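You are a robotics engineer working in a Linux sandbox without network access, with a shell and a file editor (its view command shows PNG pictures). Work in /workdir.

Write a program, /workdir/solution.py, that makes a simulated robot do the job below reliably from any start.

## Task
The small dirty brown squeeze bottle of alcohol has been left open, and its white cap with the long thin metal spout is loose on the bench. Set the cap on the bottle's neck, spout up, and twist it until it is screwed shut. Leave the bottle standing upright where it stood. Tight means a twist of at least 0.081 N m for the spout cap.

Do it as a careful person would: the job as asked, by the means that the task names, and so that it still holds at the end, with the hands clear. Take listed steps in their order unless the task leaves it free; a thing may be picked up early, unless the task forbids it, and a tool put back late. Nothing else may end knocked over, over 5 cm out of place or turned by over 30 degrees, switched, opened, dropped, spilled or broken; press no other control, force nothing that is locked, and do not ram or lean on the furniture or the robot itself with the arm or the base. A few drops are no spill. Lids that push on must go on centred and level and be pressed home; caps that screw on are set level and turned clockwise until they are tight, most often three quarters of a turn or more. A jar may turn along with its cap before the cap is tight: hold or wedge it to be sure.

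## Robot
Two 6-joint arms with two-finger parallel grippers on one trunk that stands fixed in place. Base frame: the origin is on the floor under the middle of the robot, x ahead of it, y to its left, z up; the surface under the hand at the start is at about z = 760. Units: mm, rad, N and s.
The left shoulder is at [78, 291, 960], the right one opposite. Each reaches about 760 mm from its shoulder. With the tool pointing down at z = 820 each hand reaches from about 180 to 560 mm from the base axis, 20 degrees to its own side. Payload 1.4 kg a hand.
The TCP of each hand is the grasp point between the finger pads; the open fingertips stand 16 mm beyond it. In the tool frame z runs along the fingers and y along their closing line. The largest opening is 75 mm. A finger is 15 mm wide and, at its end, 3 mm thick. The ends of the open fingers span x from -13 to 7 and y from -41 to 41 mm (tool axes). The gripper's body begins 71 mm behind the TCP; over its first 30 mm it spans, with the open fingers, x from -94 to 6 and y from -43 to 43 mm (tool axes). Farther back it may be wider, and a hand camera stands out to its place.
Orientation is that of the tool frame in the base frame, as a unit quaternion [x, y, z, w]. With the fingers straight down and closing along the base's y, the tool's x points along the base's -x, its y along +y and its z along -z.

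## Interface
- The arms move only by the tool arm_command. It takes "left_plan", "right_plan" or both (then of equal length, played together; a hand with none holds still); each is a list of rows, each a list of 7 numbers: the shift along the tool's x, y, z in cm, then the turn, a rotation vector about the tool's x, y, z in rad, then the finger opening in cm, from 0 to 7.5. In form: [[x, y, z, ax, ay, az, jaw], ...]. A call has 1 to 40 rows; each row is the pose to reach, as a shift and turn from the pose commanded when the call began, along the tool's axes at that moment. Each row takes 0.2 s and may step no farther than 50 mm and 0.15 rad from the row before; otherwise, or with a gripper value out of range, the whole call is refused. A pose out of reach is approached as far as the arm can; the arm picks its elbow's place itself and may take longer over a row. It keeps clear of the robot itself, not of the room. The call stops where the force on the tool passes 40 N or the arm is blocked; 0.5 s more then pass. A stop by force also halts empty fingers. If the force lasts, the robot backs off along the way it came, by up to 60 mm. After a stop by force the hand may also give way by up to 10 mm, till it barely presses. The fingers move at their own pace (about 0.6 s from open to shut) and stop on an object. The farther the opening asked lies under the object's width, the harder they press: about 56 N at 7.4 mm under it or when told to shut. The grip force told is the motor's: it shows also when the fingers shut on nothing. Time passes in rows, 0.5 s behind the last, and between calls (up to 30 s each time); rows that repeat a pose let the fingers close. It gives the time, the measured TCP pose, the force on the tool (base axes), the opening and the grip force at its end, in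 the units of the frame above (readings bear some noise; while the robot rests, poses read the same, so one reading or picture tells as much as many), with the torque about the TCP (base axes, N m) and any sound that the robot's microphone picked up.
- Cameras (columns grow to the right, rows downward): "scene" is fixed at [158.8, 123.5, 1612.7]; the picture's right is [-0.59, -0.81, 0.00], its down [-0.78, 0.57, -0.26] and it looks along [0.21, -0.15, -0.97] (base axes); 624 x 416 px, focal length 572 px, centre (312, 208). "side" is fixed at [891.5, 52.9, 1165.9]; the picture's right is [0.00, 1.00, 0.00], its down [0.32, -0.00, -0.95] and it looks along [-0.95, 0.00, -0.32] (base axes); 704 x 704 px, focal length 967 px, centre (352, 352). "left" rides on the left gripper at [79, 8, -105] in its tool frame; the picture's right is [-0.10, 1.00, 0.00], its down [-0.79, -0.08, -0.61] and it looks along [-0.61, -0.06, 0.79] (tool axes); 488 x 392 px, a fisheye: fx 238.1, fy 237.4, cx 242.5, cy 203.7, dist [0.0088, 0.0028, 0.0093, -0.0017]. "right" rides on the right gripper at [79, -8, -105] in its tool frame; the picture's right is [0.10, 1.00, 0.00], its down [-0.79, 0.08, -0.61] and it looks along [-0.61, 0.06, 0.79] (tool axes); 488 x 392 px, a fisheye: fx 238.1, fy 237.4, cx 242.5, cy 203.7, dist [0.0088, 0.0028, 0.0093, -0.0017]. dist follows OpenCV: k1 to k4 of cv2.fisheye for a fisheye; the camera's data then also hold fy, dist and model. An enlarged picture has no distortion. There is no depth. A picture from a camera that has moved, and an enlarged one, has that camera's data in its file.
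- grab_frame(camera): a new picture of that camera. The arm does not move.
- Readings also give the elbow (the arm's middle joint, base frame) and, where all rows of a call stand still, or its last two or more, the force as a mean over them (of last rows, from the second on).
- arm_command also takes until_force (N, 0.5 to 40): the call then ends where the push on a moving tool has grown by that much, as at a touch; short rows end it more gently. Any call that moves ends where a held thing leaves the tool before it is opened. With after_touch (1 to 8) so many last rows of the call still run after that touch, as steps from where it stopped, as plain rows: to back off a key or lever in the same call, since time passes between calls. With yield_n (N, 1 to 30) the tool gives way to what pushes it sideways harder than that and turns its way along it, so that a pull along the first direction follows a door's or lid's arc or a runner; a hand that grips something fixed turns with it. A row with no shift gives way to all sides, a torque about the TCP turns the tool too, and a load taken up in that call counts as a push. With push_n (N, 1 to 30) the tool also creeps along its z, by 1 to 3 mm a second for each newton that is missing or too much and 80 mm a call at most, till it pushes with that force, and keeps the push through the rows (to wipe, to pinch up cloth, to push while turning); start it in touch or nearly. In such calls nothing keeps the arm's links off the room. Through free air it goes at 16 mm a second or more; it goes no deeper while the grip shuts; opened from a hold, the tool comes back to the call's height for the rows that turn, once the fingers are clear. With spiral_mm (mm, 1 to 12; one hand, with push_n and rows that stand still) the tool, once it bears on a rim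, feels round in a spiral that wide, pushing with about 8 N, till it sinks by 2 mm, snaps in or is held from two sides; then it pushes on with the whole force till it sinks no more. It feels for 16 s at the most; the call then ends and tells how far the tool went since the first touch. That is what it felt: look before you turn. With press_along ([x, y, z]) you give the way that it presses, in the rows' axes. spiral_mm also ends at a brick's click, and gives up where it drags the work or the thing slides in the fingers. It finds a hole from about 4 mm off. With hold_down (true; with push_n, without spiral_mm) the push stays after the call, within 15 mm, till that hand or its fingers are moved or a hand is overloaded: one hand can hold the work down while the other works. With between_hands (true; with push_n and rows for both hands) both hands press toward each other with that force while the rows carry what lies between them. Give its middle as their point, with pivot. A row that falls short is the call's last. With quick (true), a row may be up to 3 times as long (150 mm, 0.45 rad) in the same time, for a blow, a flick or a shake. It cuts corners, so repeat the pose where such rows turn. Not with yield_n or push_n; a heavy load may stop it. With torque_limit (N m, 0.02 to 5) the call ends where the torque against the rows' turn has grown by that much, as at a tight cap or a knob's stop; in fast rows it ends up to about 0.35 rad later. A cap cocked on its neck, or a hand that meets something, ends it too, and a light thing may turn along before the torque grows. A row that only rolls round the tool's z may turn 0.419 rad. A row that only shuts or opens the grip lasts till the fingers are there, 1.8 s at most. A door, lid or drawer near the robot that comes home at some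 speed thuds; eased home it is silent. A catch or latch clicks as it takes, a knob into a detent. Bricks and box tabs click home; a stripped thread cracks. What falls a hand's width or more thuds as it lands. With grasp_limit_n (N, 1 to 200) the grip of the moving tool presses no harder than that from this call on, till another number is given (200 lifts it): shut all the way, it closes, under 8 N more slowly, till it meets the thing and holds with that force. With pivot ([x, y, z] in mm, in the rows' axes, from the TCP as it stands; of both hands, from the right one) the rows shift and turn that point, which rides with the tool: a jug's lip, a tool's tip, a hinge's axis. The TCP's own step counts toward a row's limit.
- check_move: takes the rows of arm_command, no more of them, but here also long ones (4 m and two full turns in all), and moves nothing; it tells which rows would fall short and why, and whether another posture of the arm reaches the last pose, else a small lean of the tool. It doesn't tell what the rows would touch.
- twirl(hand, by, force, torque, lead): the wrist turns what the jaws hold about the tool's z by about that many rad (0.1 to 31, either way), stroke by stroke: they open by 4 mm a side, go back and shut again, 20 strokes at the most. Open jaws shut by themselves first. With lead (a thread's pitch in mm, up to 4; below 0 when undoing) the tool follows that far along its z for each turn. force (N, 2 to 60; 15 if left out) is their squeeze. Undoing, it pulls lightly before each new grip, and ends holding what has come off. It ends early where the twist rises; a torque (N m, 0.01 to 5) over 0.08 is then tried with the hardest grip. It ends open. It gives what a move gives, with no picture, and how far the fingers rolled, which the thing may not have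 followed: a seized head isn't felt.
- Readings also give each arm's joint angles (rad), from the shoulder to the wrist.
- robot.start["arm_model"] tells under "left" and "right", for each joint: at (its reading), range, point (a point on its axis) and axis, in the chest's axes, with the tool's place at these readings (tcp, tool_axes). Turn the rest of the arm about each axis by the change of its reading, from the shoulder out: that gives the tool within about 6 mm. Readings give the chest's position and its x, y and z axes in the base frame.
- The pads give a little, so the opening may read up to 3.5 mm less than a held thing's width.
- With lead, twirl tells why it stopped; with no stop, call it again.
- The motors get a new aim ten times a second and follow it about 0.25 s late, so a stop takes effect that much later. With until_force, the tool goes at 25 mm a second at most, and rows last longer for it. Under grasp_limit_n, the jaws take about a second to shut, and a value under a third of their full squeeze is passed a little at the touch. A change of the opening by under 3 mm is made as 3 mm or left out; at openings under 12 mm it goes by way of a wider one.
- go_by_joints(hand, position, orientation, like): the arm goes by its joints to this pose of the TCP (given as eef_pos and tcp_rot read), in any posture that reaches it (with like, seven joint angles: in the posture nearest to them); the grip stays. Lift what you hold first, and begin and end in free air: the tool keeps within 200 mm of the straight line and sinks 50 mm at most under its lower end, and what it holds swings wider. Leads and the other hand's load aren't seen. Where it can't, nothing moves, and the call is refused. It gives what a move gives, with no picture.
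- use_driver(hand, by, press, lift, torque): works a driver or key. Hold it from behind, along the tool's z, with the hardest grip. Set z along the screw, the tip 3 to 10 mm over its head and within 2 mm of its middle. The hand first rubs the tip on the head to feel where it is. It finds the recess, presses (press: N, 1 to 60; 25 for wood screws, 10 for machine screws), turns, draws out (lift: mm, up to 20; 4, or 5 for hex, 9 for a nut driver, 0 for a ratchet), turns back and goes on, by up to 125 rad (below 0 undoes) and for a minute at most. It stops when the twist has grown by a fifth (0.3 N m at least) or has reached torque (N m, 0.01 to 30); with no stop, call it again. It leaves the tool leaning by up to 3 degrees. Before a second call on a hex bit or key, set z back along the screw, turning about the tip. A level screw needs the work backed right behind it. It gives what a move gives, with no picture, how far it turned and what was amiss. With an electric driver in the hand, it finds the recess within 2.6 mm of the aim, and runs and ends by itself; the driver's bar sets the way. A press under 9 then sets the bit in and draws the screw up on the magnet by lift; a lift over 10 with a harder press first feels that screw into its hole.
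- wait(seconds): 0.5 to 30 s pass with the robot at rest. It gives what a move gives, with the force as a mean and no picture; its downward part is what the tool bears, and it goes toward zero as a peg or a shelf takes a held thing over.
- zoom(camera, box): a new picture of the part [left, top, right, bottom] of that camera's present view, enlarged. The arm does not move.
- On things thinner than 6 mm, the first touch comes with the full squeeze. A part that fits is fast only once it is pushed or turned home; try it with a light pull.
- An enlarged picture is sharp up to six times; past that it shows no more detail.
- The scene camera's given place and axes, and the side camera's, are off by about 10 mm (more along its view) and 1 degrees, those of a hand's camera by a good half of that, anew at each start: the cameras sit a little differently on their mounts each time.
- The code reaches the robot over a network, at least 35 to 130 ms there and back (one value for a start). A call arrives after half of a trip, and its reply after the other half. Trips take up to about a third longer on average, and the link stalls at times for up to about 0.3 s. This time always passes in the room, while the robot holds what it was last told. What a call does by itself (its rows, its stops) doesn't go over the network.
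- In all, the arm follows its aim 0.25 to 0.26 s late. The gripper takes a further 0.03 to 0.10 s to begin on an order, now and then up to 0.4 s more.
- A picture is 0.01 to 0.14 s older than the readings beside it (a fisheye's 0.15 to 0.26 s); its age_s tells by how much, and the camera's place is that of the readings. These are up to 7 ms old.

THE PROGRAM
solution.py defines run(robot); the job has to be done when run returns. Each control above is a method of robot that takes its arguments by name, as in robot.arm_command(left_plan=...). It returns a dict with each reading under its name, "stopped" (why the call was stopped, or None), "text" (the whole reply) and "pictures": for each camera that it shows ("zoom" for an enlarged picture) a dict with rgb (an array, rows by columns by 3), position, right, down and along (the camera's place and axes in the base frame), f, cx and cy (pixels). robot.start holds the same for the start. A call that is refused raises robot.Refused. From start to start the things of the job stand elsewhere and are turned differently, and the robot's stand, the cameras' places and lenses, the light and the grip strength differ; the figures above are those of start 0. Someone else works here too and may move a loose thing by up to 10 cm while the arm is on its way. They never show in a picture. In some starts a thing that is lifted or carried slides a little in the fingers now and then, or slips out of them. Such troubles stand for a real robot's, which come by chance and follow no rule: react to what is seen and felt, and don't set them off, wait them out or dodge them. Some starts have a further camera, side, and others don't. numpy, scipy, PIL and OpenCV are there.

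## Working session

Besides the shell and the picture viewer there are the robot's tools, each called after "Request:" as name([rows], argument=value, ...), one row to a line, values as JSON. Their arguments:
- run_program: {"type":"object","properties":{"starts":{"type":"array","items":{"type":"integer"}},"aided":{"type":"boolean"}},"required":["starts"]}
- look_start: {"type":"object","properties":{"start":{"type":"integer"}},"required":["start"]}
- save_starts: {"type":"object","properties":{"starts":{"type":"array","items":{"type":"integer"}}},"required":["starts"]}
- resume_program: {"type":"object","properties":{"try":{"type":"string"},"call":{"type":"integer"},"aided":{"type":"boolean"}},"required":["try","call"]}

Start 0 reads:
clock: 0.0
left_eef_pos: [288.1, 166.7, 1031.1]
left_tcp_rot: [0.001, 1.0, -0.004, 0.001]
left_contact_force: [-0.9, -0.6, 0.3]
left_torque: [-0.06, -0.02, 0.01]
left_finger_gap: 74.9
left_grip_force: 0.0
left_joint angles: [0.452, 0.131, 0.0, 1.482, 1.524, 1.564, 0.449]
left_elbow: [108.9, 275.9, 1222.0]
right_eef_pos: [257.4, -90.6, 999.7]
right_tcp_rot: [-0.003, 1.0, -0.007, -0.002]
right_contact_force: [-0.2, -0.5, -0.6]
right_torque: [-0.02, 0.01, 0.0]
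right_finger_gap: 74.9
right_grip_force: 0.2
right_joint angles: [0.719, 0.195, 0.0, 1.532, 1.426, 1.58, 0.712]
right_elbow: [114.1, -253.1, 1219.0]
chest position: [0.1, -0.1, 959.9]
chest axes: [[1.0, 0.0, 0.0], [0.0, 1.0, 0.0], [0.0, 0.0, 1.0]]
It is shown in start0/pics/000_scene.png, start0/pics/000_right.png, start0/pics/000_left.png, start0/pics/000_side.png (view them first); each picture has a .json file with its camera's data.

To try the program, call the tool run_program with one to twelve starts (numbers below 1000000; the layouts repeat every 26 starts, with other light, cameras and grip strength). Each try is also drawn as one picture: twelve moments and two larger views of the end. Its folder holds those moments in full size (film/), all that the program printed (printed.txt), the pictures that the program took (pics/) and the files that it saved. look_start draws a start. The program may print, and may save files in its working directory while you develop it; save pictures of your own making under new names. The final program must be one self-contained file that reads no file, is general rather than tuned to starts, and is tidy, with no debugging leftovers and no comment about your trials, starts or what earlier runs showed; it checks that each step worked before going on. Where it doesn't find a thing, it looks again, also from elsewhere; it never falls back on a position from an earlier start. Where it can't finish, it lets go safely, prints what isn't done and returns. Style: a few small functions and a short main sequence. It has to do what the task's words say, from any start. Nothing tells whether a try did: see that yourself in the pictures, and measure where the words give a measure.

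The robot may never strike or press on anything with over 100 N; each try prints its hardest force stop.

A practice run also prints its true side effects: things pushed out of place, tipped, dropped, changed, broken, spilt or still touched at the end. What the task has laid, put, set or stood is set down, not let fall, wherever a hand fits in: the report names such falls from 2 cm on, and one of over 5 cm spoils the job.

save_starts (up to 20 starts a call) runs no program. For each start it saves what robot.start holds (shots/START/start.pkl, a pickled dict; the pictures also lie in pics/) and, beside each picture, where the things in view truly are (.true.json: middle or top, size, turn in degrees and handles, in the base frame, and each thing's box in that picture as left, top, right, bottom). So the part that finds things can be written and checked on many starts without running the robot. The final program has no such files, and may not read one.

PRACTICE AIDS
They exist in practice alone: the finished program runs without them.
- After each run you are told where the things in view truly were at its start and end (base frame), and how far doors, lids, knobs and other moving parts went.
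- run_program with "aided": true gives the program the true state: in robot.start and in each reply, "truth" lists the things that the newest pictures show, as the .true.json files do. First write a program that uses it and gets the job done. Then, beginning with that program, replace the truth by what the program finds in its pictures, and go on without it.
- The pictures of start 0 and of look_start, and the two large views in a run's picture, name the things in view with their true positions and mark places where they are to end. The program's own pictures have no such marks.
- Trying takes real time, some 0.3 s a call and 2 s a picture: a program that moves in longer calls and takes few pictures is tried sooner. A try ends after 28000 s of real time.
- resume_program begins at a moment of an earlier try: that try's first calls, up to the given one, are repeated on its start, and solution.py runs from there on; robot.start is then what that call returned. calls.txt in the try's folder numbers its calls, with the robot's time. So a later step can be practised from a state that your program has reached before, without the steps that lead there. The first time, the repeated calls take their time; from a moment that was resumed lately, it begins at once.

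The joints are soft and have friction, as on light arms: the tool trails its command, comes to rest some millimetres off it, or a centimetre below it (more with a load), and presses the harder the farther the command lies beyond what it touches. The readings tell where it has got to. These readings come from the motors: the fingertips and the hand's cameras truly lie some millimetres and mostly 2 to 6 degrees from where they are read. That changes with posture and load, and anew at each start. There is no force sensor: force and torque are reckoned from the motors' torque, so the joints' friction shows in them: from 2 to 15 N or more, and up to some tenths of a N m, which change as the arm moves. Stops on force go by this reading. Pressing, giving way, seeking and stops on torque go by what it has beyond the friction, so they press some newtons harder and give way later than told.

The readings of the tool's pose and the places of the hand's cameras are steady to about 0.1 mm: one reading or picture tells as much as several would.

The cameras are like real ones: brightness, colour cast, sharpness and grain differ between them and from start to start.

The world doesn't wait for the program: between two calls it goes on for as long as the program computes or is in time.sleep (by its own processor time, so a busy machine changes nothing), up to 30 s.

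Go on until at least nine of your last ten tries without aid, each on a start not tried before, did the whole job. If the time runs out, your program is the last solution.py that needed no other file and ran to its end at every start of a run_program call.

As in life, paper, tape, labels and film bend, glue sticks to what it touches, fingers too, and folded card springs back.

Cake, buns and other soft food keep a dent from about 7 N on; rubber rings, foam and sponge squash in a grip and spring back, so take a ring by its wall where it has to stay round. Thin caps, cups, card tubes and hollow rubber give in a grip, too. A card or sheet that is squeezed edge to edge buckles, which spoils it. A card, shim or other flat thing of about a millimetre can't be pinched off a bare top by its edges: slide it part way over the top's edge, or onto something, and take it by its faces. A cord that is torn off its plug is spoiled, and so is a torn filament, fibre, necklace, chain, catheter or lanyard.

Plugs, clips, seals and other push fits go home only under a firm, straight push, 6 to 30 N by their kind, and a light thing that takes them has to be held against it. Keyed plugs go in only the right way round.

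```bash
cd /workdir; ls -laR . | head -50; for f in start0/pics/*.json; do echo $f; cat $f; echo; done; nproc; free -g; python3 -c "import cv2, numpy, scipy; print(cv2.__version__, numpy.__version__, scipy.__version__)"; pip list 2>/dev/null
```

```text
.:
total 16
drwxr-xr-x  4 agent agent 4096 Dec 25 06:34 .
drwxr-xr-x 22 root  root  4096 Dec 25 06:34 ..
drwxr-xr-x  2 agent agent 4096 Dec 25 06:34 pics
drwxr-xr-x  3 agent agent 4096 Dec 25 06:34 start0

./pics:
total 8
drwxr-xr-x 2 agent agent 4096 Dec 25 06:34 .
drwxr-xr-x 4 agent agent 4096 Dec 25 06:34 ..

./start0:
total 12
drwxr-xr-x 3 agent agent 4096 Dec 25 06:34 .
drwxr-xr-x 4 agent agent 4096 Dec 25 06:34 ..
drwxr-xr-x 2 agent agent 4096 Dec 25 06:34 pics

./start0/pics:
total 1648
drwxr-xr-x 2 agent agent   4096 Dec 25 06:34 .
drwxr-xr-x 3 agent agent   4096 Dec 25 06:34 ..
-rw-r--r-- 1 agent agent    271 Jan  1  1970 000_left.json
-rw-r--r-- 1 agent agent 280155 Jan  1  1970 000_left.png
-rw-r--r-- 1 agent agent    273 Jan  1  1970 000_right.json
-rw-r--r-- 1 agent agent 314454 Jan  1  1970 000_right.png
-rw-r--r-- 1 agent agent    197 Jan  1  1970 000_scene.json
-rw-r--r-- 1 agent agent 431799 Jan  1  1970 000_scene.png
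-rw-r--r-- 1 agent agent    191 Jan  1  1970 000_side.json
-rw-r--r-- 1 agent agent 630314 Jan  1  1970 000_side.png
start0/pics/000_left.json
{"position": [208.3, 175.9, 1136.0], "right": [0.0997, 0.995, -0.0094], "down": [0.786, -0.0729, 0.614], "along": [0.6102, -0.0685, -0.7893], "f": 238.1, "cx": 242.5, "cy": 203.7, "fy": 237.4, "dist": [0.0088, 0.0028, 0.0093, -0.0017], "model": "fisheye", "age_s": 0.215}
start0/pics/000_right.json
{"position": [178.3, -96.8, 1104.9], "right": [-0.1052, 0.9944, -0.0136], "down": [0.7889, 0.0918, 0.6076], "along": [0.6054, 0.0533, -0.7941], "f": 238.1, "cx": 242.5, "cy": 203.7, "fy": 237.4, "dist": [0.0088, 0.0028, 0.0093, -0.0017], "model": "fisheye", "age_s": 0.197}
start0/pics/000_scene.json
{"position": [158.8, 123.5, 1612.7], "right": [-0.5872, -0.8095, 0.0], "down": [-0.7824, 0.5675, -0.2565], "along": [0.2077, -0.1506, -0.9665], "f": 571.5, "cx": 312.0, "cy": 208.0, "age_s": 0.074}
start0/pics/000_side.json
{"position": [891.5, 52.9, 1165.9], "right": [0.0021, 1.0, 0.0], "down": [0.3219, -0.0007, -0.9468], "along": [-0.9468, 0.0019, -0.3219], "f": 967.1, "cx": 352.0, "cy": 352.0, "age_s": 0.072}
2
               total        used        free      shared  buff/cache   available
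Mem:               3           0           3           0           0           3
Swap:              0           0           0
4.12.0 2.3.5 1.16.1
```

View /workdir/start0/pics/000_scene.png

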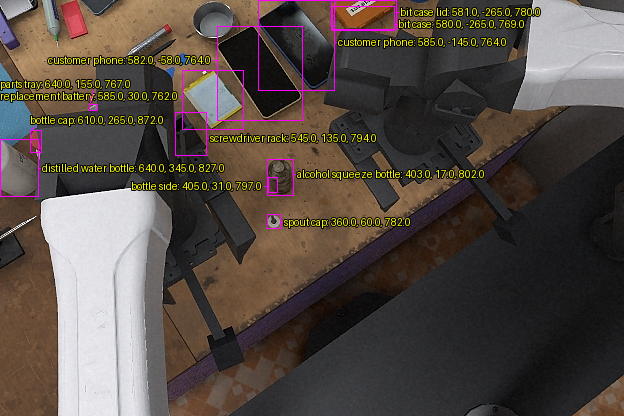

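View /workdir/start0/pics/000_right.png

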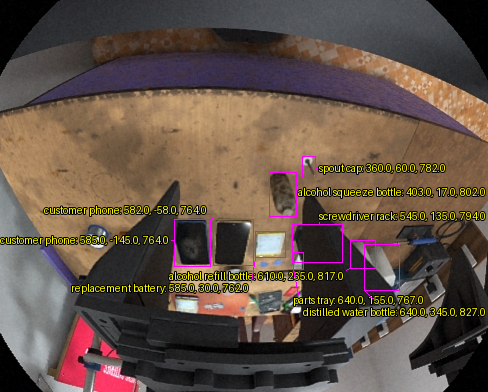

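View /workdir/start0/pics/000_left.png

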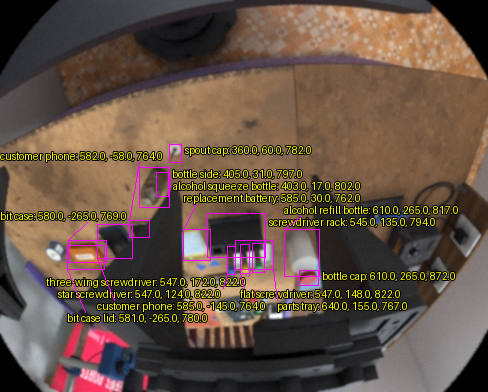

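View /workdir/start0/pics/000_side.png

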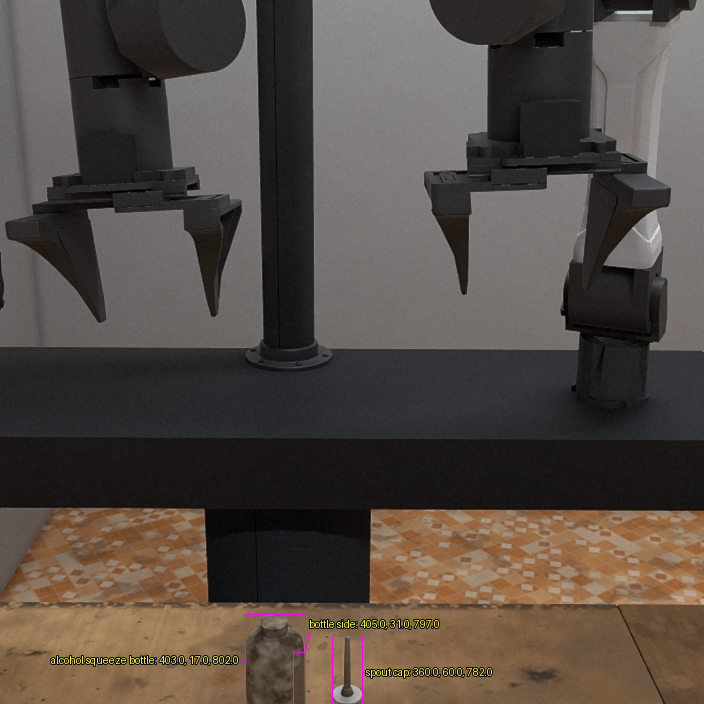

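Request:
save_starts(starts=[0,1,2,3,4,5,6,7,8,9,10,11,12,13,14,15,16,17,18,19])

```text
shots/0: start.pkl, pics/000_scene.true.json, pics/000_right.true.json, pics/000_left.true.json, pics/000_side.true.json
shots/1: start.pkl, pics/000_scene.true.json, pics/000_right.true.json, pics/000_left.true.json, pics/000_side.true.json
shots/2: start.pkl, pics/000_scene.true.json, pics/000_right.true.json, pics/000_left.true.json, pics/000_side.true.json
shots/3: start.pkl, pics/000_scene.true.json, pics/000_right.true.json, pics/000_left.true.json, pics/000_side.true.json
shots/4: start.pkl, pics/000_scene.true.json, pics/000_right.true.json, pics/000_left.true.json, pics/000_side.true.json
shots/5: start.pkl, pics/000_scene.true.json, pics/000_right.true.json, pics/000_left.true.json, pics/000_side.true.json
shots/6: start.pkl, pics/000_scene.true.json, pics/000_right.true.json, pics/000_left.true.json, pics/000_side.true.json
shots/7: start.pkl, pics/000_scene.true.json, pics/000_right.true.json, pics/000_left.true.json, pics/000_side.true.json
shots/8: start.pkl, pics/000_scene.true.json, pics/000_right.true.json, pics/000_left.true.json, pics/000_side.true.json
shots/9: start.pkl, pics/000_scene.true.json, pics/000_right.true.json, pics/000_left.true.json, pics/000_side.true.json
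shots/10: start.pkl, pics/000_scene.true.json, pics/000_right.true.json, pics/000_left.true.json, pics/000_side.true.json
shots/11: start.pkl, pics/000_scene.true.json, pics/000_right.true.json, pics/000_left.true.json, pics/000_side.true.json
shots/12: start.pkl, pics/000_scene.true.json, pics/000_right.true.json, pics/000_left.true.json, pics/000_side.true.json
shots/13: start.pkl, pics/000_scene.true.json, pics/000_right.true.json, pics/000_left.true.json, pics/000_side.true.json
shots/14: start.pkl, pics/000_scene.true.json, pics/000_right.true.json, pics/000_left.true.json, pics/000_side.true.json
shots/15: start.pkl, pics/000_scene.true.json, pics/000_right.true.json, pics/000_left.true.json, pics/000_side.true.json
shots/16: start.pkl, pics/000_scene.true.json, pics/000_right.true.json, pics/000_left.true.json, pics/000_side.true.json
shots/17: start.pkl, pics/000_scene.true.json, pics/000_right.true.json, pics/000_left.true.json, pics/000_side.true.json
shots/18: start.pkl, pics/000_scene.true.json, pics/000_right.true.json, pics/000_left.true.json, pics/000_side.true.json
shots/19: start.pkl, pics/000_scene.true.json, pics/000_right.true.json, pics/000_left.true.json, pics/000_side.true.json
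```

```bash
cd /workdir; ls shots/0 shots/0/pics; cat shots/0/pics/000_scene.true.json; echo; python3 -c "
import pickle
d=pickle.load(open('shots/0/start.pkl','rb'))
for k,v in d.items():
    if k=='pictures':
        for c,p in v.items(): print(c,{kk:(vv if kk!='rgb' else vv.shape) for kk,vv in p.items()})
    else: print(k,':',v)
"
```

```text
shots/0:
pics
start.pkl

shots/0/pics:
000_left.json
000_left.png
000_left.true.json
000_right.json
000_right.png
000_right.true.json
000_scene.json
000_scene.png
000_scene.true.json
000_side.json
000_side.png
000_side.true.json
{"time_s": 0.0, "things": [{"name": "alcohol squeeze bottle", "centre": [403.0, 17.0, 802.0], "size": [35.0, 35.0, 84.0], "yaw": 84.0, "tilt": 0, "foot_top_z": [760.0, 844.0], "box": [267, 159, 293, 195]}, {"name": "bottle side", "centre": [405.0, 31.0, 797.0], "handles": [[405.0, 35.0, 797.0]], "moves": "slides", "axis": [-0.11, -0.99, 0.0], "now": -0.0, "shut_open": [0.0, 5.0], "box": [268, 177, 277, 192]}, {"name": "spout cap", "centre": [360.0, 60.0, 782.0], "size": [20.0, 19.0, 45.0], "yaw": 90.0, "tilt": 0, "foot_top_z": [760.0, 805.0], "box": [267, 214, 280, 228]}, {"name": "three-wing screwdriver", "centre": [547.0, 172.0, 822.0], "size": [14.0, 13.0, 112.0], "yaw": 90.0, "tilt": 178, "foot_top_z": [766.0, 878.0]}, {"name": "flat screwdriver", "centre": [547.0, 148.0, 822.0], "size": [14.0, 13.0, 112.0], "yaw": 90.0, "tilt": 178, "foot_top_z": [766.0, 878.0]}, {"name": "star screwdriver", "centre": [547.0, 124.0, 822.0], "size": [14.0, 13.0, 112.0], "yaw": 90.0, "tilt": 178, "foot_top_z": [766.0, 878.0]}, {"name": "screwdriver rack", "centre": [545.0, 135.0, 794.0], "size": [108.0, 50.0, 68.0], "yaw": 90.0, "tilt": 0, "foot_top_z": [760.0, 828.0], "box": [175, 112, 206, 155]}, {"name": "bottle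 cap", "centre": [610.0, 265.0, 872.0], "size": [35.0, 34.0, 13.0], "yaw": 30.0, "tilt": 0, "foot_top_z": [865.0, 878.0], "box": [30, 130, 41, 152]}, {"name": "alcohol refill bottle", "centre": [610.0, 265.0, 817.0], "size": [54.0, 54.0, 115.0], "yaw": 30.0, "tilt": 0, "foot_top_z": [760.0, 875.0]}, {"name": "customer phone", "centre": [582.0, -58.0, 764.0], "size": [74.0, 158.0, 8.0], "yaw": 88.0, "tilt": 0, "foot_top_z": [760.0, 768.0], "box": [217, 26, 302, 120]}, {"name": "customer phone", "centre": [585.0, -145.0, 764.0], "size": [74.0, 158.0, 8.0], "yaw": 92.0, "tilt": 0, "foot_top_z": [760.0, 768.0], "box": [258, 0, 334, 90]}, {"name": "replacement battery", "centre": [585.0, 30.0, 762.0], "size": [62.0, 84.0, 4.0], "yaw": 93.0, "tilt": 0, "foot_top_z": [760.0, 764.0], "box": [182, 70, 243, 129]}, {"name": "parts tray", "centre": [640.0, 155.0, 767.0], "size": [100.0, 75.0, 14.0], "yaw": 90.0, "tilt": 0, "foot_top_z": [760.0, 774.0], "box": [89, 104, 97, 110]}, {"name": "bit case lid", "centre": [581.0, -265.0, 780.0], "handles": [[615.0, -265.0, 780.0]], "moves": "turns", "axis": [0.0, -1.0, 0.0], "pivot": [549.0, -265.0, 778.0], "now": -0.0, "shut_open": [0.0, 110.0], "box": [331, 0, 396, 29]}, {"name": "distilled water bottle", "centre": [640.0, 345.0, 827.0], "size": [60.0, 60.0, 135.0], "yaw": 30.0, "tilt": 0, "foot_top_z": [760.0, 895.0], "box": [0, 139, 38, 196]}, {"name": "bit case", "centre": [580.0, -265.0, 769.0], "size": [90.0, 60.0, 18.0], "yaw": 90.0, "tilt": 0, "foot_top_z": [760.0, 778.0], "box": [332, 6, 394, 30]}]}
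stopped : None
text : clock: 0.0
left_eef_pos: [288.1, 166.7, 1031.1]
left_tcp_rot: [0.001, 1.0, -0.004, 0.001]
left_contact_force: [-0.9, -0.6, 0.3]
left_torque: [-0.06, -0.02, 0.01]
left_finger_gap: 74.9
left_grip_force: 0.0
left_joint angles: [0.452, 0.131, 0.0, 1.482, 1.524, 1.564, 0.449]
left_elbow: [108.9, 275.9, 1222.0]
right_eef_pos: [257.4, -90.6, 999.7]
right_tcp_rot: [-0.003, 1.0, -0.007, -0.002]
right_contact_force: [-0.2, -0.5, -0.6]
right_torque: [-0.02, 0.01, 0.0]
right_finger_gap: 74.9
right_grip_force: 0.2
right_joint angles: [0.719, 0.195, 0.0, 1.532, 1.426, 1.58, 0.712]
right_elbow: [114.1, -253.1, 1219.0]
chest position: [0.1, -0.1, 959.9]
chest axes: [[1.0, 0.0, 0.0], [0.0, 1.0, 0.0], [0.0, 0.0, 1.0]]
clock : 0.0
left_eef_pos : [288.1, 166.7, 1031.1]
left_tcp_rot : [0.001, 1.0, -0.004, 0.001]
left_contact_force : [-0.9, -0.6, 0.3]
left_torque : [-0.06, -0.02, 0.01]
left_finger_gap : 74.9
left_grip_force : 0.0
left_joint angles : [0.452, 0.131, 0.0, 1.482, 1.524, 1.564, 0.449]
left_elbow : [108.9, 275.9, 1222.0]
right_eef_pos : [257.4, -90.6, 999.7]
right_tcp_rot : [-0.003, 1.0, -0.007, -0.002]
right_contact_force : [-0.2, -0.5, -0.6]
right_torque : [-0.02, 0.01, 0.0]
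right_finger_gap : 74.9
right_grip_force : 0.2
right_joint angles : [0.719, 0.195, 0.0, 1.532, 1.426, 1.58, 0.712]
right_elbow : [114.1, -253.1, 1219.0]
chest position : [0.1, -0.1, 959.9]
chest axes : [[1.0, 0.0, 0.0], [0.0, 1.0, 0.0], [0.0, 0.0, 1.0]]
scene {'position': array([ 158.8,  123.5, 1612.7]), 'right': array([-0.5872, -0.8095,  0.    ]), 'down': array([-0.7824,  0.5675, -0.2565]), 'along': array([ 0.2077, -0.1506, -0.9665]), 'f': 571.5, 'cx': 312.0, 'cy': 208.0, 'age_s': 0.074, 'rgb': (416, 624, 3)}
right {'position': array([ 178.3,  -96.8, 1104.9]), 'right': array([-0.1052,  0.9944, -0.0136]), 'down': array([0.7889, 0.0918, 0.6076]), 'along': array([ 0.6054,  0.0533, -0.7941]), 'f': 238.1, 'cx': 242.5, 'cy': 203.7, 'fy': 237.4, 'dist': array([ 0.0088,  0.0028,  0.0093, -0.0017]), 'model': 'fisheye', 'age_s': 0.197, 'rgb': (392, 488, 3)}
left {'position': array([ 208.3,  175.9, 1136. ]), 'right': array([ 0.0997,  0.995 , -0.0094]), 'down': array([ 0.786 , -0.0729,  0.614 ]), 'along': array([ 0.6102, -0.0685, -0.7893]), 'f': 238.1, 'cx': 242.5, 'cy': 203.7, 'fy': 237.4, 'dist': array([ 0.0088,  0.0028,  0.0093, -0.0017]), 'model': 'fisheye', 'age_s': 0.215, 'rgb': (392, 488, 3)}
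side {'position': array([ 891.5,   52.9, 1165.9]), 'right': array([0.0021, 1.    , 0.    ]), 'down': array([ 3.219e-01, -7.000e-04, -9.468e-01]), 'along': array([-0.9468,  0.0019, -0.3219]), 'f': 967.1, 'cx': 352.0, 'cy': 352.0, 'age_s': 0.072, 'rgb': (704, 704, 3)}
arm_model : {'left': {'at': [0.45152, 0.13038, 0.0, 1.48231, 1.52315, 1.56294, 0.44942], 'range': [[-2.58309, 3.01942], [-1.53589, 2.05949], [0.0, 0.0], [0.03491, 3.05433], [-1.53589, 1.53589], [0.03491, 3.10669], [-2.05949, 2.05949]], 'point': [[60.0, 300.0, -40.9], [78.0, 291.3, 0.0], [78.0, 291.3, 0.0], [108.9, 276.3, 261.8], [331.4, 168.4, 311.4], [367.3, 151.0, 237.7], [331.9, 167.9, 202.1]], 'axis': [[0.0, 0.0, -1.0], [0.4363, 0.8998, 0.0], [0.0, 0.0, 0.0], [0.4363, 0.8998, 0.0], [0.4363, 0.8998, 0.0], [0.8998, -0.4363, 0.0057], [-0.0017, 0.0095, 1.0]], 'slides': [False, False, False, False, False, False, False], 'tcp': [288.1, 166.7, 71.1], 'tool_axes': [[-1.0, 0.0022, -0.0017], [0.0022, 1.0, -0.0095], [0.0017, -0.0095, -1.0]]}, 'right': {'at': [0.71995, 0.1953, 0.0, 1.53222, 1.42593, 1.57882, 0.71244], 'range': [[-2.58309, 3.01942], [-1.53589, 2.05949], [0.0, 0.0], [0.03491, 3.05433], [-1.53589, 1.53589], [0.03491, 3.10669], [-2.05949, 2.05949]], 'point': [[60.0, -300.0, -40.9], [75.0, -286.8, 0.0], [75.0, -286.8, 0.0], [113.5, -253.0, 259.0], [302.5, -87.3, 280.0], [331.6, -61.8, 205.6], [301.7, -88.4, 170.7]], 'axis': [[0.0, 0.0, 1.0], [-0.6593, 0.7518, 0.0], [0.0, 0.0, 0.0], [-0.6593, 0.7518, 0.0], [-0.6593, 0.7518, 0.0], [-0.7518, -0.6593, 0.0119], [-0.0036, -0.0138, -0.9999]], 'slides': [False, False, False, False, False, False, False], 'tcp': [257.3, -90.5, 39.9], 'tool_axes': [[-1.0, -0.0075, 0.0037], [-0.0075, 0.9999, -0.0138], [-0.0036, -0.0138, -0.9999]]}}
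```

Request:
save_starts(starts=[20,21,22,23,24,25,26,27,28,29,30,31,32,33,34,35,36,37,38,39])

```text
shots/20: start.pkl, pics/000_scene.true.json, pics/000_right.true.json, pics/000_left.true.json, pics/000_side.true.json
shots/21: start.pkl, pics/000_scene.true.json, pics/000_right.true.json, pics/000_left.true.json, pics/000_side.true.json
shots/22: start.pkl, pics/000_scene.true.json, pics/000_right.true.json, pics/000_left.true.json, pics/000_side.true.json
shots/23: start.pkl, pics/000_scene.true.json, pics/000_right.true.json, pics/000_left.true.json, pics/000_side.true.json
shots/24: start.pkl, pics/000_scene.true.json, pics/000_right.true.json, pics/000_left.true.json, pics/000_side.true.json
shots/25: start.pkl, pics/000_scene.true.json, pics/000_right.true.json, pics/000_left.true.json, pics/000_side.true.json
shots/26: start.pkl, pics/000_scene.true.json, pics/000_right.true.json, pics/000_left.true.json, pics/000_side.true.json
shots/27: start.pkl, pics/000_scene.true.json, pics/000_right.true.json, pics/000_left.true.json, pics/000_side.true.json
shots/28: start.pkl, pics/000_scene.true.json, pics/000_right.true.json, pics/000_left.true.json, pics/000_side.true.json
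shots/29: start.pkl, pics/000_scene.true.json, pics/000_right.true.json, pics/000_left.true.json, pics/000_side.true.json
shots/30: start.pkl, pics/000_scene.true.json, pics/000_right.true.json, pics/000_left.true.json, pics/000_side.true.json
shots/31: start.pkl, pics/000_scene.true.json, pics/000_right.true.json, pics/000_left.true.json, pics/000_side.true.json
shots/32: start.pkl, pics/000_scene.true.json, pics/000_right.true.json, pics/000_left.true.json, pics/000_side.true.json
shots/33: start.pkl, pics/000_scene.true.json, pics/000_right.true.json, pics/000_left.true.json, pics/000_side.true.json
shots/34: start.pkl, pics/000_scene.true.json, pics/000_right.true.json, pics/000_left.true.json, pics/000_side.true.json
shots/35: start.pkl, pics/000_scene.true.json, pics/000_right.true.json, pics/000_left.true.json, pics/000_side.true.json
shots/36: start.pkl, pics/000_scene.true.json, pics/000_right.true.json, pics/000_left.true.json, pics/000_side.true.json
shots/37: start.pkl, pics/000_scene.true.json, pics/000_right.true.json, pics/000_left.true.json, pics/000_side.true.json
shots/38: start.pkl, pics/000_scene.true.json, pics/000_right.true.json, pics/000_left.true.json, pics/000_side.true.json
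shots/39: start.pkl, pics/000_scene.true.json, pics/000_right.true.json, pics/000_left.true.json, pics/000_side.true.json
```

```bash
cd /workdir; cat > tab.py <<'E'
import pickle,json,glob,numpy as np
for s in range(40):
    d=pickle.load(open(f'shots/{s}/start.pkl','rb'))
    T={}
    for f in glob.glob(f'shots/{s}/pics/*.true.json'):
        for t in json.load(open(f))['things']:
            T.setdefault(t['name'],t)
    b=T.get('alcohol squeeze bottle');c=T.get('spout cap')
    print(s,list(d['pictures']),'B',b and (b['centre'],b['size'],b['yaw'],b['tilt'],b['foot_top_z']),'C',c and (c['centre'],c['size'],c['yaw'],c['tilt']),d['left_eef_pos'],d['right_eef_pos'],d['chest position'])
E
python3 tab.py; python3 - <<'E'
import json,glob
for s in (0,1,2,3,4,5):
    T={}
    for f in glob.glob(f'/workdir/shots/{s}/pics/*.true.json'):
        for t in json.load(open(f))['things']:
            T.setdefault((t['name'],tuple(t['centre'])),t)
    print(s)
    for k,t in T.items(): print('   ',t['name'],t['centre'],t.get('size'),t.get('yaw'))
E
```

```text
0 ['scene', 'right', 'left', 'side'] B ([403.0, 17.0, 802.0], [35.0, 35.0, 84.0], 84.0, 0, [760.0, 844.0]) C ([360.0, 60.0, 782.0], [20.0, 19.0, 45.0], 90.0, 0) [288.1, 166.7, 1031.1] [257.4, -90.6, 999.7] [0.1, -0.1, 959.9]
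1 ['scene', 'right', 'left', 'side'] B ([415.0, -72.0, 802.0], [35.0, 35.0, 84.0], 49.0, 0, [760.0, 844.0]) C ([360.0, -40.0, 782.0], [20.0, 19.0, 45.0], 90.0, 0) [269.3, 48.7, 1001.3] [318.6, -231.9, 1000.3] [-0.1, 0.1, 960.1]
2 ['scene', 'right', 'left', 'side'] B ([451.0, -61.0, 802.0], [35.0, 35.0, 84.0], 147.0, 0, [760.0, 844.0]) C ([360.0, -40.0, 782.0], [20.0, 19.0, 45.0], 90.0, 0) [263.9, 74.6, 1000.8] [291.3, -164.3, 1000.3] [-0.0, -0.0, 959.9]
3 ['scene', 'right', 'left', 'side'] B ([464.0, -64.0, 802.0], [35.0, 35.0, 84.0], -161.0, 0, [760.0, 844.0]) C ([410.0, -40.0, 782.0], [20.0, 19.0, 45.0], 90.0, 0) [265.4, 70.8, 1000.5] [285.8, -170.7, 999.6] [-0.1, -0.1, 960.0]
4 ['scene', 'right', 'left', 'side'] B ([519.0, -34.0, 802.0], [35.0, 35.0, 84.0], 1.0, 0, [760.0, 844.0]) C ([410.0, 10.0, 782.0], [20.0, 19.0, 45.0], 90.0, 0) [304.2, 133.9, 1000.7] [308.8, -118.7, 1000.2] [-0.1, 0.1, 960.0]
5 ['scene', 'right', 'left', 'side'] B ([399.0, -44.0, 802.0], [35.0, 35.0, 84.0], -83.0, 0, [760.0, 844.0]) C ([360.0, 60.0, 782.0], [20.0, 19.0, 45.0], 90.0, 0) [305.1, 133.2, 1000.6] [303.7, -146.7, 1003.7] [0.1, -0.0, 960.1]
6 ['scene', 'right', 'left', 'side'] B ([405.0, -62.0, 802.0], [35.0, 35.0, 84.0], 151.0, 0, [760.0, 844.0]) C ([360.0, 60.0, 782.0], [20.0, 19.0, 45.0], 90.0, 0) [255.9, 94.0, 1000.5] [288.2, -169.6, 1000.2] [-0.1, -0.1, 960.0]
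7 ['scene', 'right', 'left', 'side'] B ([510.0, -193.0, 802.0], [35.0, 35.0, 84.0], 71.0, 0, [760.0, 844.0]) C ([410.0, -40.0, 782.0], [20.0, 19.0, 45.0], 90.0, 0) [271.4, 38.1, 1001.1] [284.0, -273.4, 1000.1] [-0.0, 0.0, 960.0]
8 ['scene', 'right', 'left', 'side'] B ([413.0, -67.0, 802.0], [35.0, 35.0, 84.0], -50.0, 0, [760.0, 844.0]) C ([360.0, -40.0, 782.0], [20.0, 19.0, 45.0], 90.0, 0) [257.6, 93.2, 1000.2] [279.8, -180.7, 999.9] [0.1, -0.2, 959.9]
9 ['scene', 'right', 'left', 'side'] B ([445.0, -101.0, 802.0], [35.0, 35.0, 84.0], 179.0, 0, [760.0, 844.0]) C ([360.0, -40.0, 782.0], [20.0, 19.0, 45.0], 90.0, 0) [267.3, 61.2, 1001.0] [290.0, -163.5, 1000.2] [-0.1, -0.1, 960.0]
10 ['scene', 'right', 'left', 'side'] B ([459.0, -126.0, 802.0], [35.0, 35.0, 84.0], -14.0, 0, [760.0, 844.0]) C ([360.0, 10.0, 782.0], [20.0, 19.0, 45.0], 90.0, 0) [267.5, 47.1, 1001.1] [295.0, -158.7, 1000.5] [0.0, 0.0, 960.2]
11 ['scene', 'right', 'left', 'side'] B ([441.0, -57.0, 802.0], [35.0, 35.0, 84.0], 177.0, 0, [760.0, 844.0]) C ([410.0, 60.0, 782.0], [20.0, 19.0, 45.0], 90.0, 0) [307.1, 129.9, 1000.5] [307.8, -126.2, 1000.9] [0.1, -0.0, 960.0]
12 ['scene', 'right', 'left', 'side'] B ([418.0, 23.0, 802.0], [35.0, 35.0, 84.0], -131.0, 0, [760.0, 844.0]) C ([360.0, 60.0, 782.0], [20.0, 19.0, 45.0], 90.0, 0) [291.2, 165.3, 1021.6] [265.5, -60.6, 1000.7] [-0.1, -0.0, 959.9]
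13 ['scene', 'right', 'left', 'side'] B ([482.0, -54.0, 802.0], [35.0, 35.0, 84.0], -73.0, 0, [760.0, 844.0]) C ([460.0, 10.0, 782.0], [20.0, 19.0, 45.0], 90.0, 0) [256.0, 91.0, 1000.7] [285.4, -171.4, 1022.4] [0.0, -0.0, 960.0]
14 ['scene', 'right', 'left', 'side'] B ([433.0, -57.0, 802.0], [35.0, 35.0, 84.0], 177.0, 0, [760.0, 844.0]) C ([360.0, -40.0, 782.0], [20.0, 19.0, 45.0], 90.0, 0) [265.0, 61.8, 1001.3] [248.9, -115.2, 1032.9] [-0.1, -0.2, 960.2]
15 ['scene', 'right', 'left', 'side'] B ([464.0, -200.0, 802.0], [35.0, 35.0, 84.0], 177.0, 0, [760.0, 844.0]) C ([360.0, -40.0, 782.0], [20.0, 19.0, 45.0], 90.0, 0) [273.1, 11.9, 1001.9] [311.2, -243.5, 1000.6] [-0.0, -0.2, 960.1]
16 ['scene', 'right', 'left', 'side'] B ([445.0, -69.0, 802.0], [35.0, 35.0, 84.0], 167.0, 0, [760.0, 844.0]) C ([360.0, -40.0, 782.0], [20.0, 19.0, 45.0], 90.0, 0) [267.0, 52.4, 1000.2] [330.3, -217.1, 1000.6] [-0.0, -0.1, 959.8]
17 ['scene', 'right', 'left', 'side'] B ([412.0, -9.0, 802.0], [35.0, 35.0, 84.0], 125.0, 0, [760.0, 844.0]) C ([360.0, 10.0, 782.0], [20.0, 19.0, 45.0], 90.0, 0) [260.5, 83.3, 1000.5] [291.3, -157.6, 1000.1] [0.0, 0.2, 960.0]
18 ['scene', 'right', 'left', 'side'] B ([497.0, -229.0, 802.0], [35.0, 35.0, 84.0], -47.0, 0, [760.0, 844.0]) C ([410.0, -40.0, 782.0], [20.0, 19.0, 45.0], 90.0, 0) [271.7, 27.9, 1001.2] [300.7, -255.2, 1000.1] [-0.0, -0.1, 960.0]
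19 ['scene', 'right', 'left', 'side'] B ([426.0, -66.0, 802.0], [35.0, 35.0, 84.0], 80.0, 0, [760.0, 844.0]) C ([360.0, 10.0, 782.0], [20.0, 19.0, 45.0], 90.0, 0) [266.4, 62.4, 1000.5] [303.2, -141.7, 1004.0] [0.1, 0.0, 960.0]
20 ['scene', 'right', 'left', 'side'] B ([436.0, -95.0, 802.0], [35.0, 35.0, 84.0], 97.0, 0, [760.0, 844.0]) C ([410.0, 60.0, 782.0], [20.0, 19.0, 45.0], 90.0, 0) [261.2, 85.0, 1000.3] [306.0, -140.8, 1003.9] [-0.2, 0.0, 959.9]
21 ['scene', 'right', 'left', 'side'] B ([378.0, -40.0, 802.0], [35.0, 35.0, 84.0], -20.0, 0, [760.0, 844.0]) C ([360.0, 60.0, 782.0], [20.0, 19.0, 45.0], 90.0, 0) [254.8, 101.7, 1030.2] [296.7, -149.3, 1000.4] [-0.1, -0.1, 959.9]
22 ['scene', 'right', 'left', 'side'] B ([423.0, -181.0, 802.0], [35.0, 35.0, 84.0], -88.0, 0, [760.0, 844.0]) C ([360.0, 10.0, 782.0], [20.0, 19.0, 45.0], 90.0, 0) [271.5, 34.9, 1001.3] [312.3, -240.4, 1000.4] [0.2, 0.1, 960.0]
23 ['scene', 'right', 'left', 'side'] B ([448.0, -132.0, 802.0], [35.0, 35.0, 84.0], -44.0, 0, [760.0, 844.0]) C ([410.0, 10.0, 782.0], [20.0, 19.0, 45.0], 90.0, 0) [268.6, 47.4, 1000.7] [289.9, -163.6, 1000.2] [-0.0, 0.0, 960.0]
24 ['scene', 'right', 'left', 'side'] B ([404.0, -156.0, 802.0], [35.0, 35.0, 84.0], 98.0, 0, [760.0, 844.0]) C ([360.0, -40.0, 782.0], [20.0, 19.0, 45.0], 90.0, 0) [271.1, 13.8, 1001.4] [304.9, -248.7, 1024.2] [0.0, -0.1, 960.0]
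25 ['scene', 'right', 'left', 'side'] B ([389.0, -109.0, 802.0], [35.0, 35.0, 84.0], 168.0, 0, [760.0, 844.0]) C ([360.0, -40.0, 782.0], [20.0, 19.0, 45.0], 90.0, 0) [270.8, 41.2, 1001.1] [319.4, -231.5, 1000.2] [-0.1, 0.0, 960.0]
26 ['scene', 'right', 'left', 'side'] B ([403.0, 17.0, 802.0], [35.0, 35.0, 84.0], 84.0, 0, [760.0, 844.0]) C ([360.0, 60.0, 782.0], [20.0, 19.0, 45.0], 90.0, 0) [281.7, 178.9, 1000.5] [254.2, -95.5, 1001.6] [0.0, 0.0, 960.0]
27 ['scene', 'right', 'left', 'side'] B ([415.0, -72.0, 802.0], [35.0, 35.0, 84.0], 49.0, 0, [760.0, 844.0]) C ([360.0, -40.0, 782.0], [20.0, 19.0, 45.0], 90.0, 0) [266.3, 63.4, 1001.0] [285.4, -172.9, 1000.2] [-0.0, 0.1, 960.1]
28 ['scene', 'right', 'left', 'side'] B ([451.0, -61.0, 802.0], [35.0, 35.0, 84.0], 147.0, 0, [760.0, 844.0]) C ([360.0, -40.0, 782.0], [20.0, 19.0, 45.0], 90.0, 0) [265.4, 68.0, 1001.0] [324.9, -223.5, 1000.4] [0.1, 0.1, 959.8]
29 ['scene', 'right', 'left', 'side'] B ([464.0, -64.0, 802.0], [35.0, 35.0, 84.0], -161.0, 0, [760.0, 844.0]) C ([410.0, -40.0, 782.0], [20.0, 19.0, 45.0], 90.0, 0) [267.0, 63.4, 1000.8] [273.3, -190.4, 1027.4] [0.1, 0.0, 959.9]
30 ['scene', 'right', 'left', 'side'] B ([519.0, -34.0, 802.0], [35.0, 35.0, 84.0], 1.0, 0, [760.0, 844.0]) C ([410.0, 10.0, 782.0], [20.0, 19.0, 45.0], 90.0, 0) [261.2, 76.0, 1001.0] [252.7, -97.5, 1000.5] [-0.1, -0.2, 959.9]
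31 ['scene', 'right', 'left', 'side'] B ([399.0, -44.0, 802.0], [35.0, 35.0, 84.0], -83.0, 0, [760.0, 844.0]) C ([360.0, 60.0, 782.0], [20.0, 19.0, 45.0], 90.0, 0) [306.2, 130.5, 1000.7] [300.6, -146.6, 1021.4] [0.0, -0.0, 960.1]
32 ['scene', 'right', 'left', 'side'] B ([405.0, -62.0, 802.0], [35.0, 35.0, 84.0], 151.0, 0, [760.0, 844.0]) C ([360.0, 60.0, 782.0], [20.0, 19.0, 45.0], 90.0, 0) [303.9, 136.3, 1000.9] [291.6, -159.7, 999.8] [-0.2, 0.2, 959.9]
33 ['scene', 'right', 'left', 'side'] B ([510.0, -193.0, 802.0], [35.0, 35.0, 84.0], 72.0, 0, [760.0, 844.0]) C ([410.0, -40.0, 782.0], [20.0, 19.0, 45.0], 90.0, 0) [272.0, 6.9, 1001.9] [302.8, -252.1, 1000.3] [-0.2, 0.1, 960.0]
34 ['scene', 'right', 'left', 'side'] B ([413.0, -67.0, 802.0], [35.0, 35.0, 84.0], -50.0, 0, [760.0, 844.0]) C ([360.0, -40.0, 782.0], [20.0, 19.0, 45.0], 90.0, 0) [266.2, 65.2, 1000.9] [281.4, -178.5, 1000.1] [0.1, -0.1, 959.9]
35 ['scene', 'right', 'left', 'side'] B ([445.0, -101.0, 802.0], [35.0, 35.0, 84.0], 179.0, 0, [760.0, 844.0]) C ([360.0, -40.0, 782.0], [20.0, 19.0, 45.0], 90.0, 0) [262.6, 72.5, 1001.3] [289.2, -164.9, 1000.0] [0.0, -0.0, 960.1]
36 ['scene', 'right', 'left', 'side'] B ([459.0, -126.0, 802.0], [35.0, 35.0, 84.0], -14.0, 0, [760.0, 844.0]) C ([360.0, 10.0, 782.0], [20.0, 19.0, 45.0], 90.0, 0) [266.7, 61.1, 1000.4] [340.3, -249.5, 1000.7] [-0.1, 0.1, 960.1]
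37 ['scene', 'right', 'left', 'side'] B ([441.0, -57.0, 802.0], [35.0, 35.0, 84.0], 178.0, 0, [760.0, 844.0]) C ([410.0, 60.0, 782.0], [20.0, 19.0, 45.0], 90.0, 0) [303.1, 136.7, 1000.5] [303.5, -135.6, 1000.2] [0.1, -0.1, 960.0]
38 ['scene', 'right', 'left', 'side'] B ([418.0, 23.0, 802.0], [35.0, 35.0, 84.0], -131.0, 0, [760.0, 844.0]) C ([360.0, 60.0, 782.0], [20.0, 19.0, 45.0], 90.0, 0) [285.6, 170.4, 1000.4] [252.3, -101.7, 1031.1] [-0.2, -0.1, 960.0]
39 ['scene', 'right', 'left', 'side'] B ([482.0, -54.0, 802.0], [35.0, 35.0, 84.0], -73.0, 0, [760.0, 844.0]) C ([460.0, 10.0, 782.0], [20.0, 19.0, 45.0], 90.0, 0) [254.8, 94.8, 1000.8] [304.6, -133.5, 1000.1] [-0.1, 0.0, 960.1]
0
    alcohol squeeze bottle [403.0, 17.0, 802.0] [35.0, 35.0, 84.0] 84.0
    bottle side [405.0, 31.0, 797.0] None None
    spout cap [360.0, 60.0, 782.0] [20.0, 19.0, 45.0] 90.0
    three-wing screwdriver [547.0, 172.0, 822.0] [14.0, 13.0, 112.0] 90.0
    flat screwdriver [547.0, 148.0, 822.0] [14.0, 13.0, 112.0] 90.0
    star screwdriver [547.0, 124.0, 822.0] [14.0, 13.0, 112.0] 90.0
    screwdriver rack [545.0, 135.0, 794.0] [108.0, 50.0, 68.0] 90.0
    bottle cap [610.0, 265.0, 872.0] [35.0, 34.0, 13.0] 30.0
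    alcohol refill bottle [610.0, 265.0, 817.0] [54.0, 54.0, 115.0] 30.0
    customer phone [582.0, -58.0, 764.0] [74.0, 158.0, 8.0] 88.0
    customer phone [585.0, -145.0, 764.0] [74.0, 158.0, 8.0] 92.0
    replacement battery [585.0, 30.0, 762.0] [62.0, 84.0, 4.0] 93.0
    parts tray [640.0, 155.0, 767.0] [100.0, 75.0, 14.0] 90.0
    bit case lid [581.0, -265.0, 780.0] None None
    distilled water bottle [640.0, 345.0, 827.0] [60.0, 60.0, 135.0] 30.0
    bit case [580.0, -265.0, 769.0] [90.0, 60.0, 18.0] 90.0
1
    alcohol squeeze bottle [415.0, -72.0, 802.0] [35.0, 35.0, 84.0] 49.0
    spout cap [360.0, -40.0, 782.0] [20.0, 19.0, 45.0] 90.0
    bottle side [424.0, -61.0, 797.0] None None
    flat screwdriver [547.0, 48.0, 822.0] [14.0, 13.0, 112.0] 90.0
    three-wing screwdriver [547.0, 72.0, 822.0] [14.0, 13.0, 112.0] 90.0
    star screwdriver [547.0, 24.0, 822.0] [14.0, 13.0, 112.0] 90.0
    screwdriver rack [545.0, 35.0, 794.0] [108.0, 50.0, 68.0] 90.0
    customer phone [585.0, -245.0, 764.0] [74.0, 158.0, 8.0] 92.0
    customer phone [582.0, -158.0, 764.0] [74.0, 158.0, 8.0] 88.0
    bit case lid [581.0, -365.0, 780.0] None None
    bit case [580.0, -365.0, 769.0] [90.0, 60.0, 18.0] 90.0
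    bottle cap [610.0, 165.0, 872.0] [35.0, 34.0, 13.0] 30.0
    replacement battery [585.0, -70.0, 762.0] [62.0, 84.0, 4.0] 93.0
    alcohol refill bottle [610.0, 165.0, 817.0] [54.0, 54.0, 115.0] 30.0
    jar lid [675.0, -340.0, 832.0] [68.0, 68.0, 13.0] 100.0
    solder reel [560.0, -470.0, 774.0] [54.0, 53.0, 28.0] 110.0
2
    alcohol squeeze bottle [451.0, -61.0, 802.0] [35.0, 35.0, 84.0] 147.0
    spout cap [360.0, -40.0, 782.0] [20.0, 19.0, 45.0] 90.0
    bottle side [439.0, -53.0, 797.0] None None
    three-wing screwdriver [547.0, 72.0, 822.0] [14.0, 13.0, 112.0] 90.0
    flat screwdriver [547.0, 48.0, 822.0] [14.0, 13.0, 112.0] 90.0
    star screwdriver [547.0, 24.0, 822.0] [14.0, 13.0, 112.0] 90.0
    screwdriver rack [545.0, 35.0, 794.0] [108.0, 50.0, 68.0] 90.0
    customer phone [582.0, -158.0, 764.0] [74.0, 158.0, 8.0] 88.0
    bottle cap [610.0, 165.0, 872.0] [35.0, 34.0, 13.0] 30.0
    customer phone [585.0, -245.0, 764.0] [74.0, 158.0, 8.0] 92.0
    replacement battery [585.0, -70.0, 762.0] [62.0, 84.0, 4.0] 93.0
    alcohol refill bottle [610.0, 165.0, 817.0] [54.0, 54.0, 115.0] 30.0
    bit case lid [582.0, -365.0, 780.0] None None
    bit case [580.0, -365.0, 769.0] [90.0, 60.0, 18.0] 90.0
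    bottle cap [640.0, 245.0, 892.0] [35.0, 34.0, 13.0] 30.0
    parts tray [640.0, 55.0, 767.0] [100.0, 75.0, 14.0] 90.0
3
    alcohol squeeze bottle [464.0, -64.0, 802.0] [35.0, 35.0, 84.0] -161.0
    bottle side [451.0, -69.0, 797.0] None None
    spout cap [410.0, -40.0, 782.0] [20.0, 19.0, 45.0] 90.0
    three-wing screwdriver [597.0, 72.0, 822.0] [14.0, 13.0, 112.0] 90.0
    flat screwdriver [597.0, 48.0, 822.0] [14.0, 13.0, 112.0] 90.0
    star screwdriver [597.0, 24.0, 822.0] [14.0, 13.0, 112.0] 90.0
    screwdriver rack [595.0, 35.0, 794.0] [108.0, 50.0, 68.0] 90.0
    bottle cap [660.0, 165.0, 872.0] [35.0, 34.0, 13.0] 30.0
    customer phone [632.0, -158.0, 764.0] [74.0, 158.0, 8.0] 88.0
    customer phone [635.0, -245.0, 764.0] [74.0, 158.0, 8.0] 92.0
    replacement battery [635.0, -70.0, 762.0] [62.0, 84.0, 4.0] 93.0
    alcohol refill bottle [660.0, 165.0, 817.0] [54.0, 54.0, 115.0] 30.0
4
    alcohol squeeze bottle [519.0, -34.0, 802.0] [35.0, 35.0, 84.0] 1.0
    spout cap [410.0, 10.0, 782.0] [20.0, 19.0, 45.0] 90.0
    bottle side [533.0, -34.0, 797.0] None None
    three-wing screwdriver [597.0, 122.0, 822.0] [14.0, 13.0, 112.0] 90.0
    flat screwdriver [597.0, 98.0, 822.0] [14.0, 13.0, 112.0] 90.0
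    star screwdriver [597.0, 74.0, 822.0] [14.0, 13.0, 112.0] 90.0
    screwdriver rack [595.0, 85.0, 794.0] [108.0, 50.0, 68.0] 90.0
    bottle cap [660.0, 215.0, 872.0] [35.0, 34.0, 13.0] 30.0
    customer phone [632.0, -108.0, 764.0] [74.0, 158.0, 8.0] 88.0
    alcohol refill bottle [660.0, 215.0, 817.0] [54.0, 54.0, 115.0] 30.0
    customer phone [635.0, -195.0, 764.0] [74.0, 158.0, 8.0] 92.0
    replacement battery [635.0, -20.0, 762.0] [62.0, 84.0, 4.0] 93.0
    bit case lid [631.0, -315.0, 780.0] None None
5
    alcohol squeeze bottle [399.0, -44.0, 802.0] [35.0, 35.0, 84.0] -83.0
    bottle side [401.0, -58.0, 797.0] None None
    spout cap [360.0, 60.0, 782.0] [20.0, 19.0, 45.0] 90.0
    star screwdriver [547.0, 124.0, 822.0] [14.0, 13.0, 112.0] 90.0
    flat screwdriver [547.0, 148.0, 822.0] [14.0, 13.0, 112.0] 90.0
    three-wing screwdriver [547.0, 172.0, 822.0] [14.0, 13.0, 112.0] 90.0
    screwdriver rack [545.0, 135.0, 794.0] [108.0, 50.0, 68.0] 90.0
    bottle cap [610.0, 265.0, 872.0] [35.0, 34.0, 13.0] 30.0
    customer phone [585.0, -145.0, 764.0] [74.0, 158.0, 8.0] 92.0
    bit case lid [582.0, -265.0, 780.0] None None
    customer phone [582.0, -58.0, 764.0] [74.0, 158.0, 8.0] 88.0
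    replacement battery [585.0, 30.0, 762.0] [62.0, 84.0, 4.0] 93.0
    bit case [580.0, -265.0, 769.0] [90.0, 60.0, 18.0] 90.0
    alcohol refill bottle [610.0, 265.0, 817.0] [54.0, 54.0, 115.0] 30.0
    solder reel [560.0, -370.0, 774.0] [54.0, 53.0, 28.0] 110.0
    parts tray [640.0, 155.0, 767.0] [100.0, 75.0, 14.0] 90.0
```

```bash
cd /workdir; mkdir -p v; python3 - <<'E'
import pickle,numpy as np,cv2
for part in range(2):
    ims=[]
    for s in range(part*12,part*12+12):
        d=pickle.load(open(f'shots/{s}/start.pkl','rb'))
        im=d['pictures']['scene']['rgb'][:,:,::-1].copy()
        im=cv2.resize(im,(624,416))
        cv2.putText(im,str(s),(5,25),0,0.9,(0,255,255),2)
        ims.append(im)
    cv2.imwrite(f'v/scene{part}.png',np.vstack([np.hstack(ims[i:i+3]) for i in range(0,12,3)]))
E
```

```text
(no output)
```

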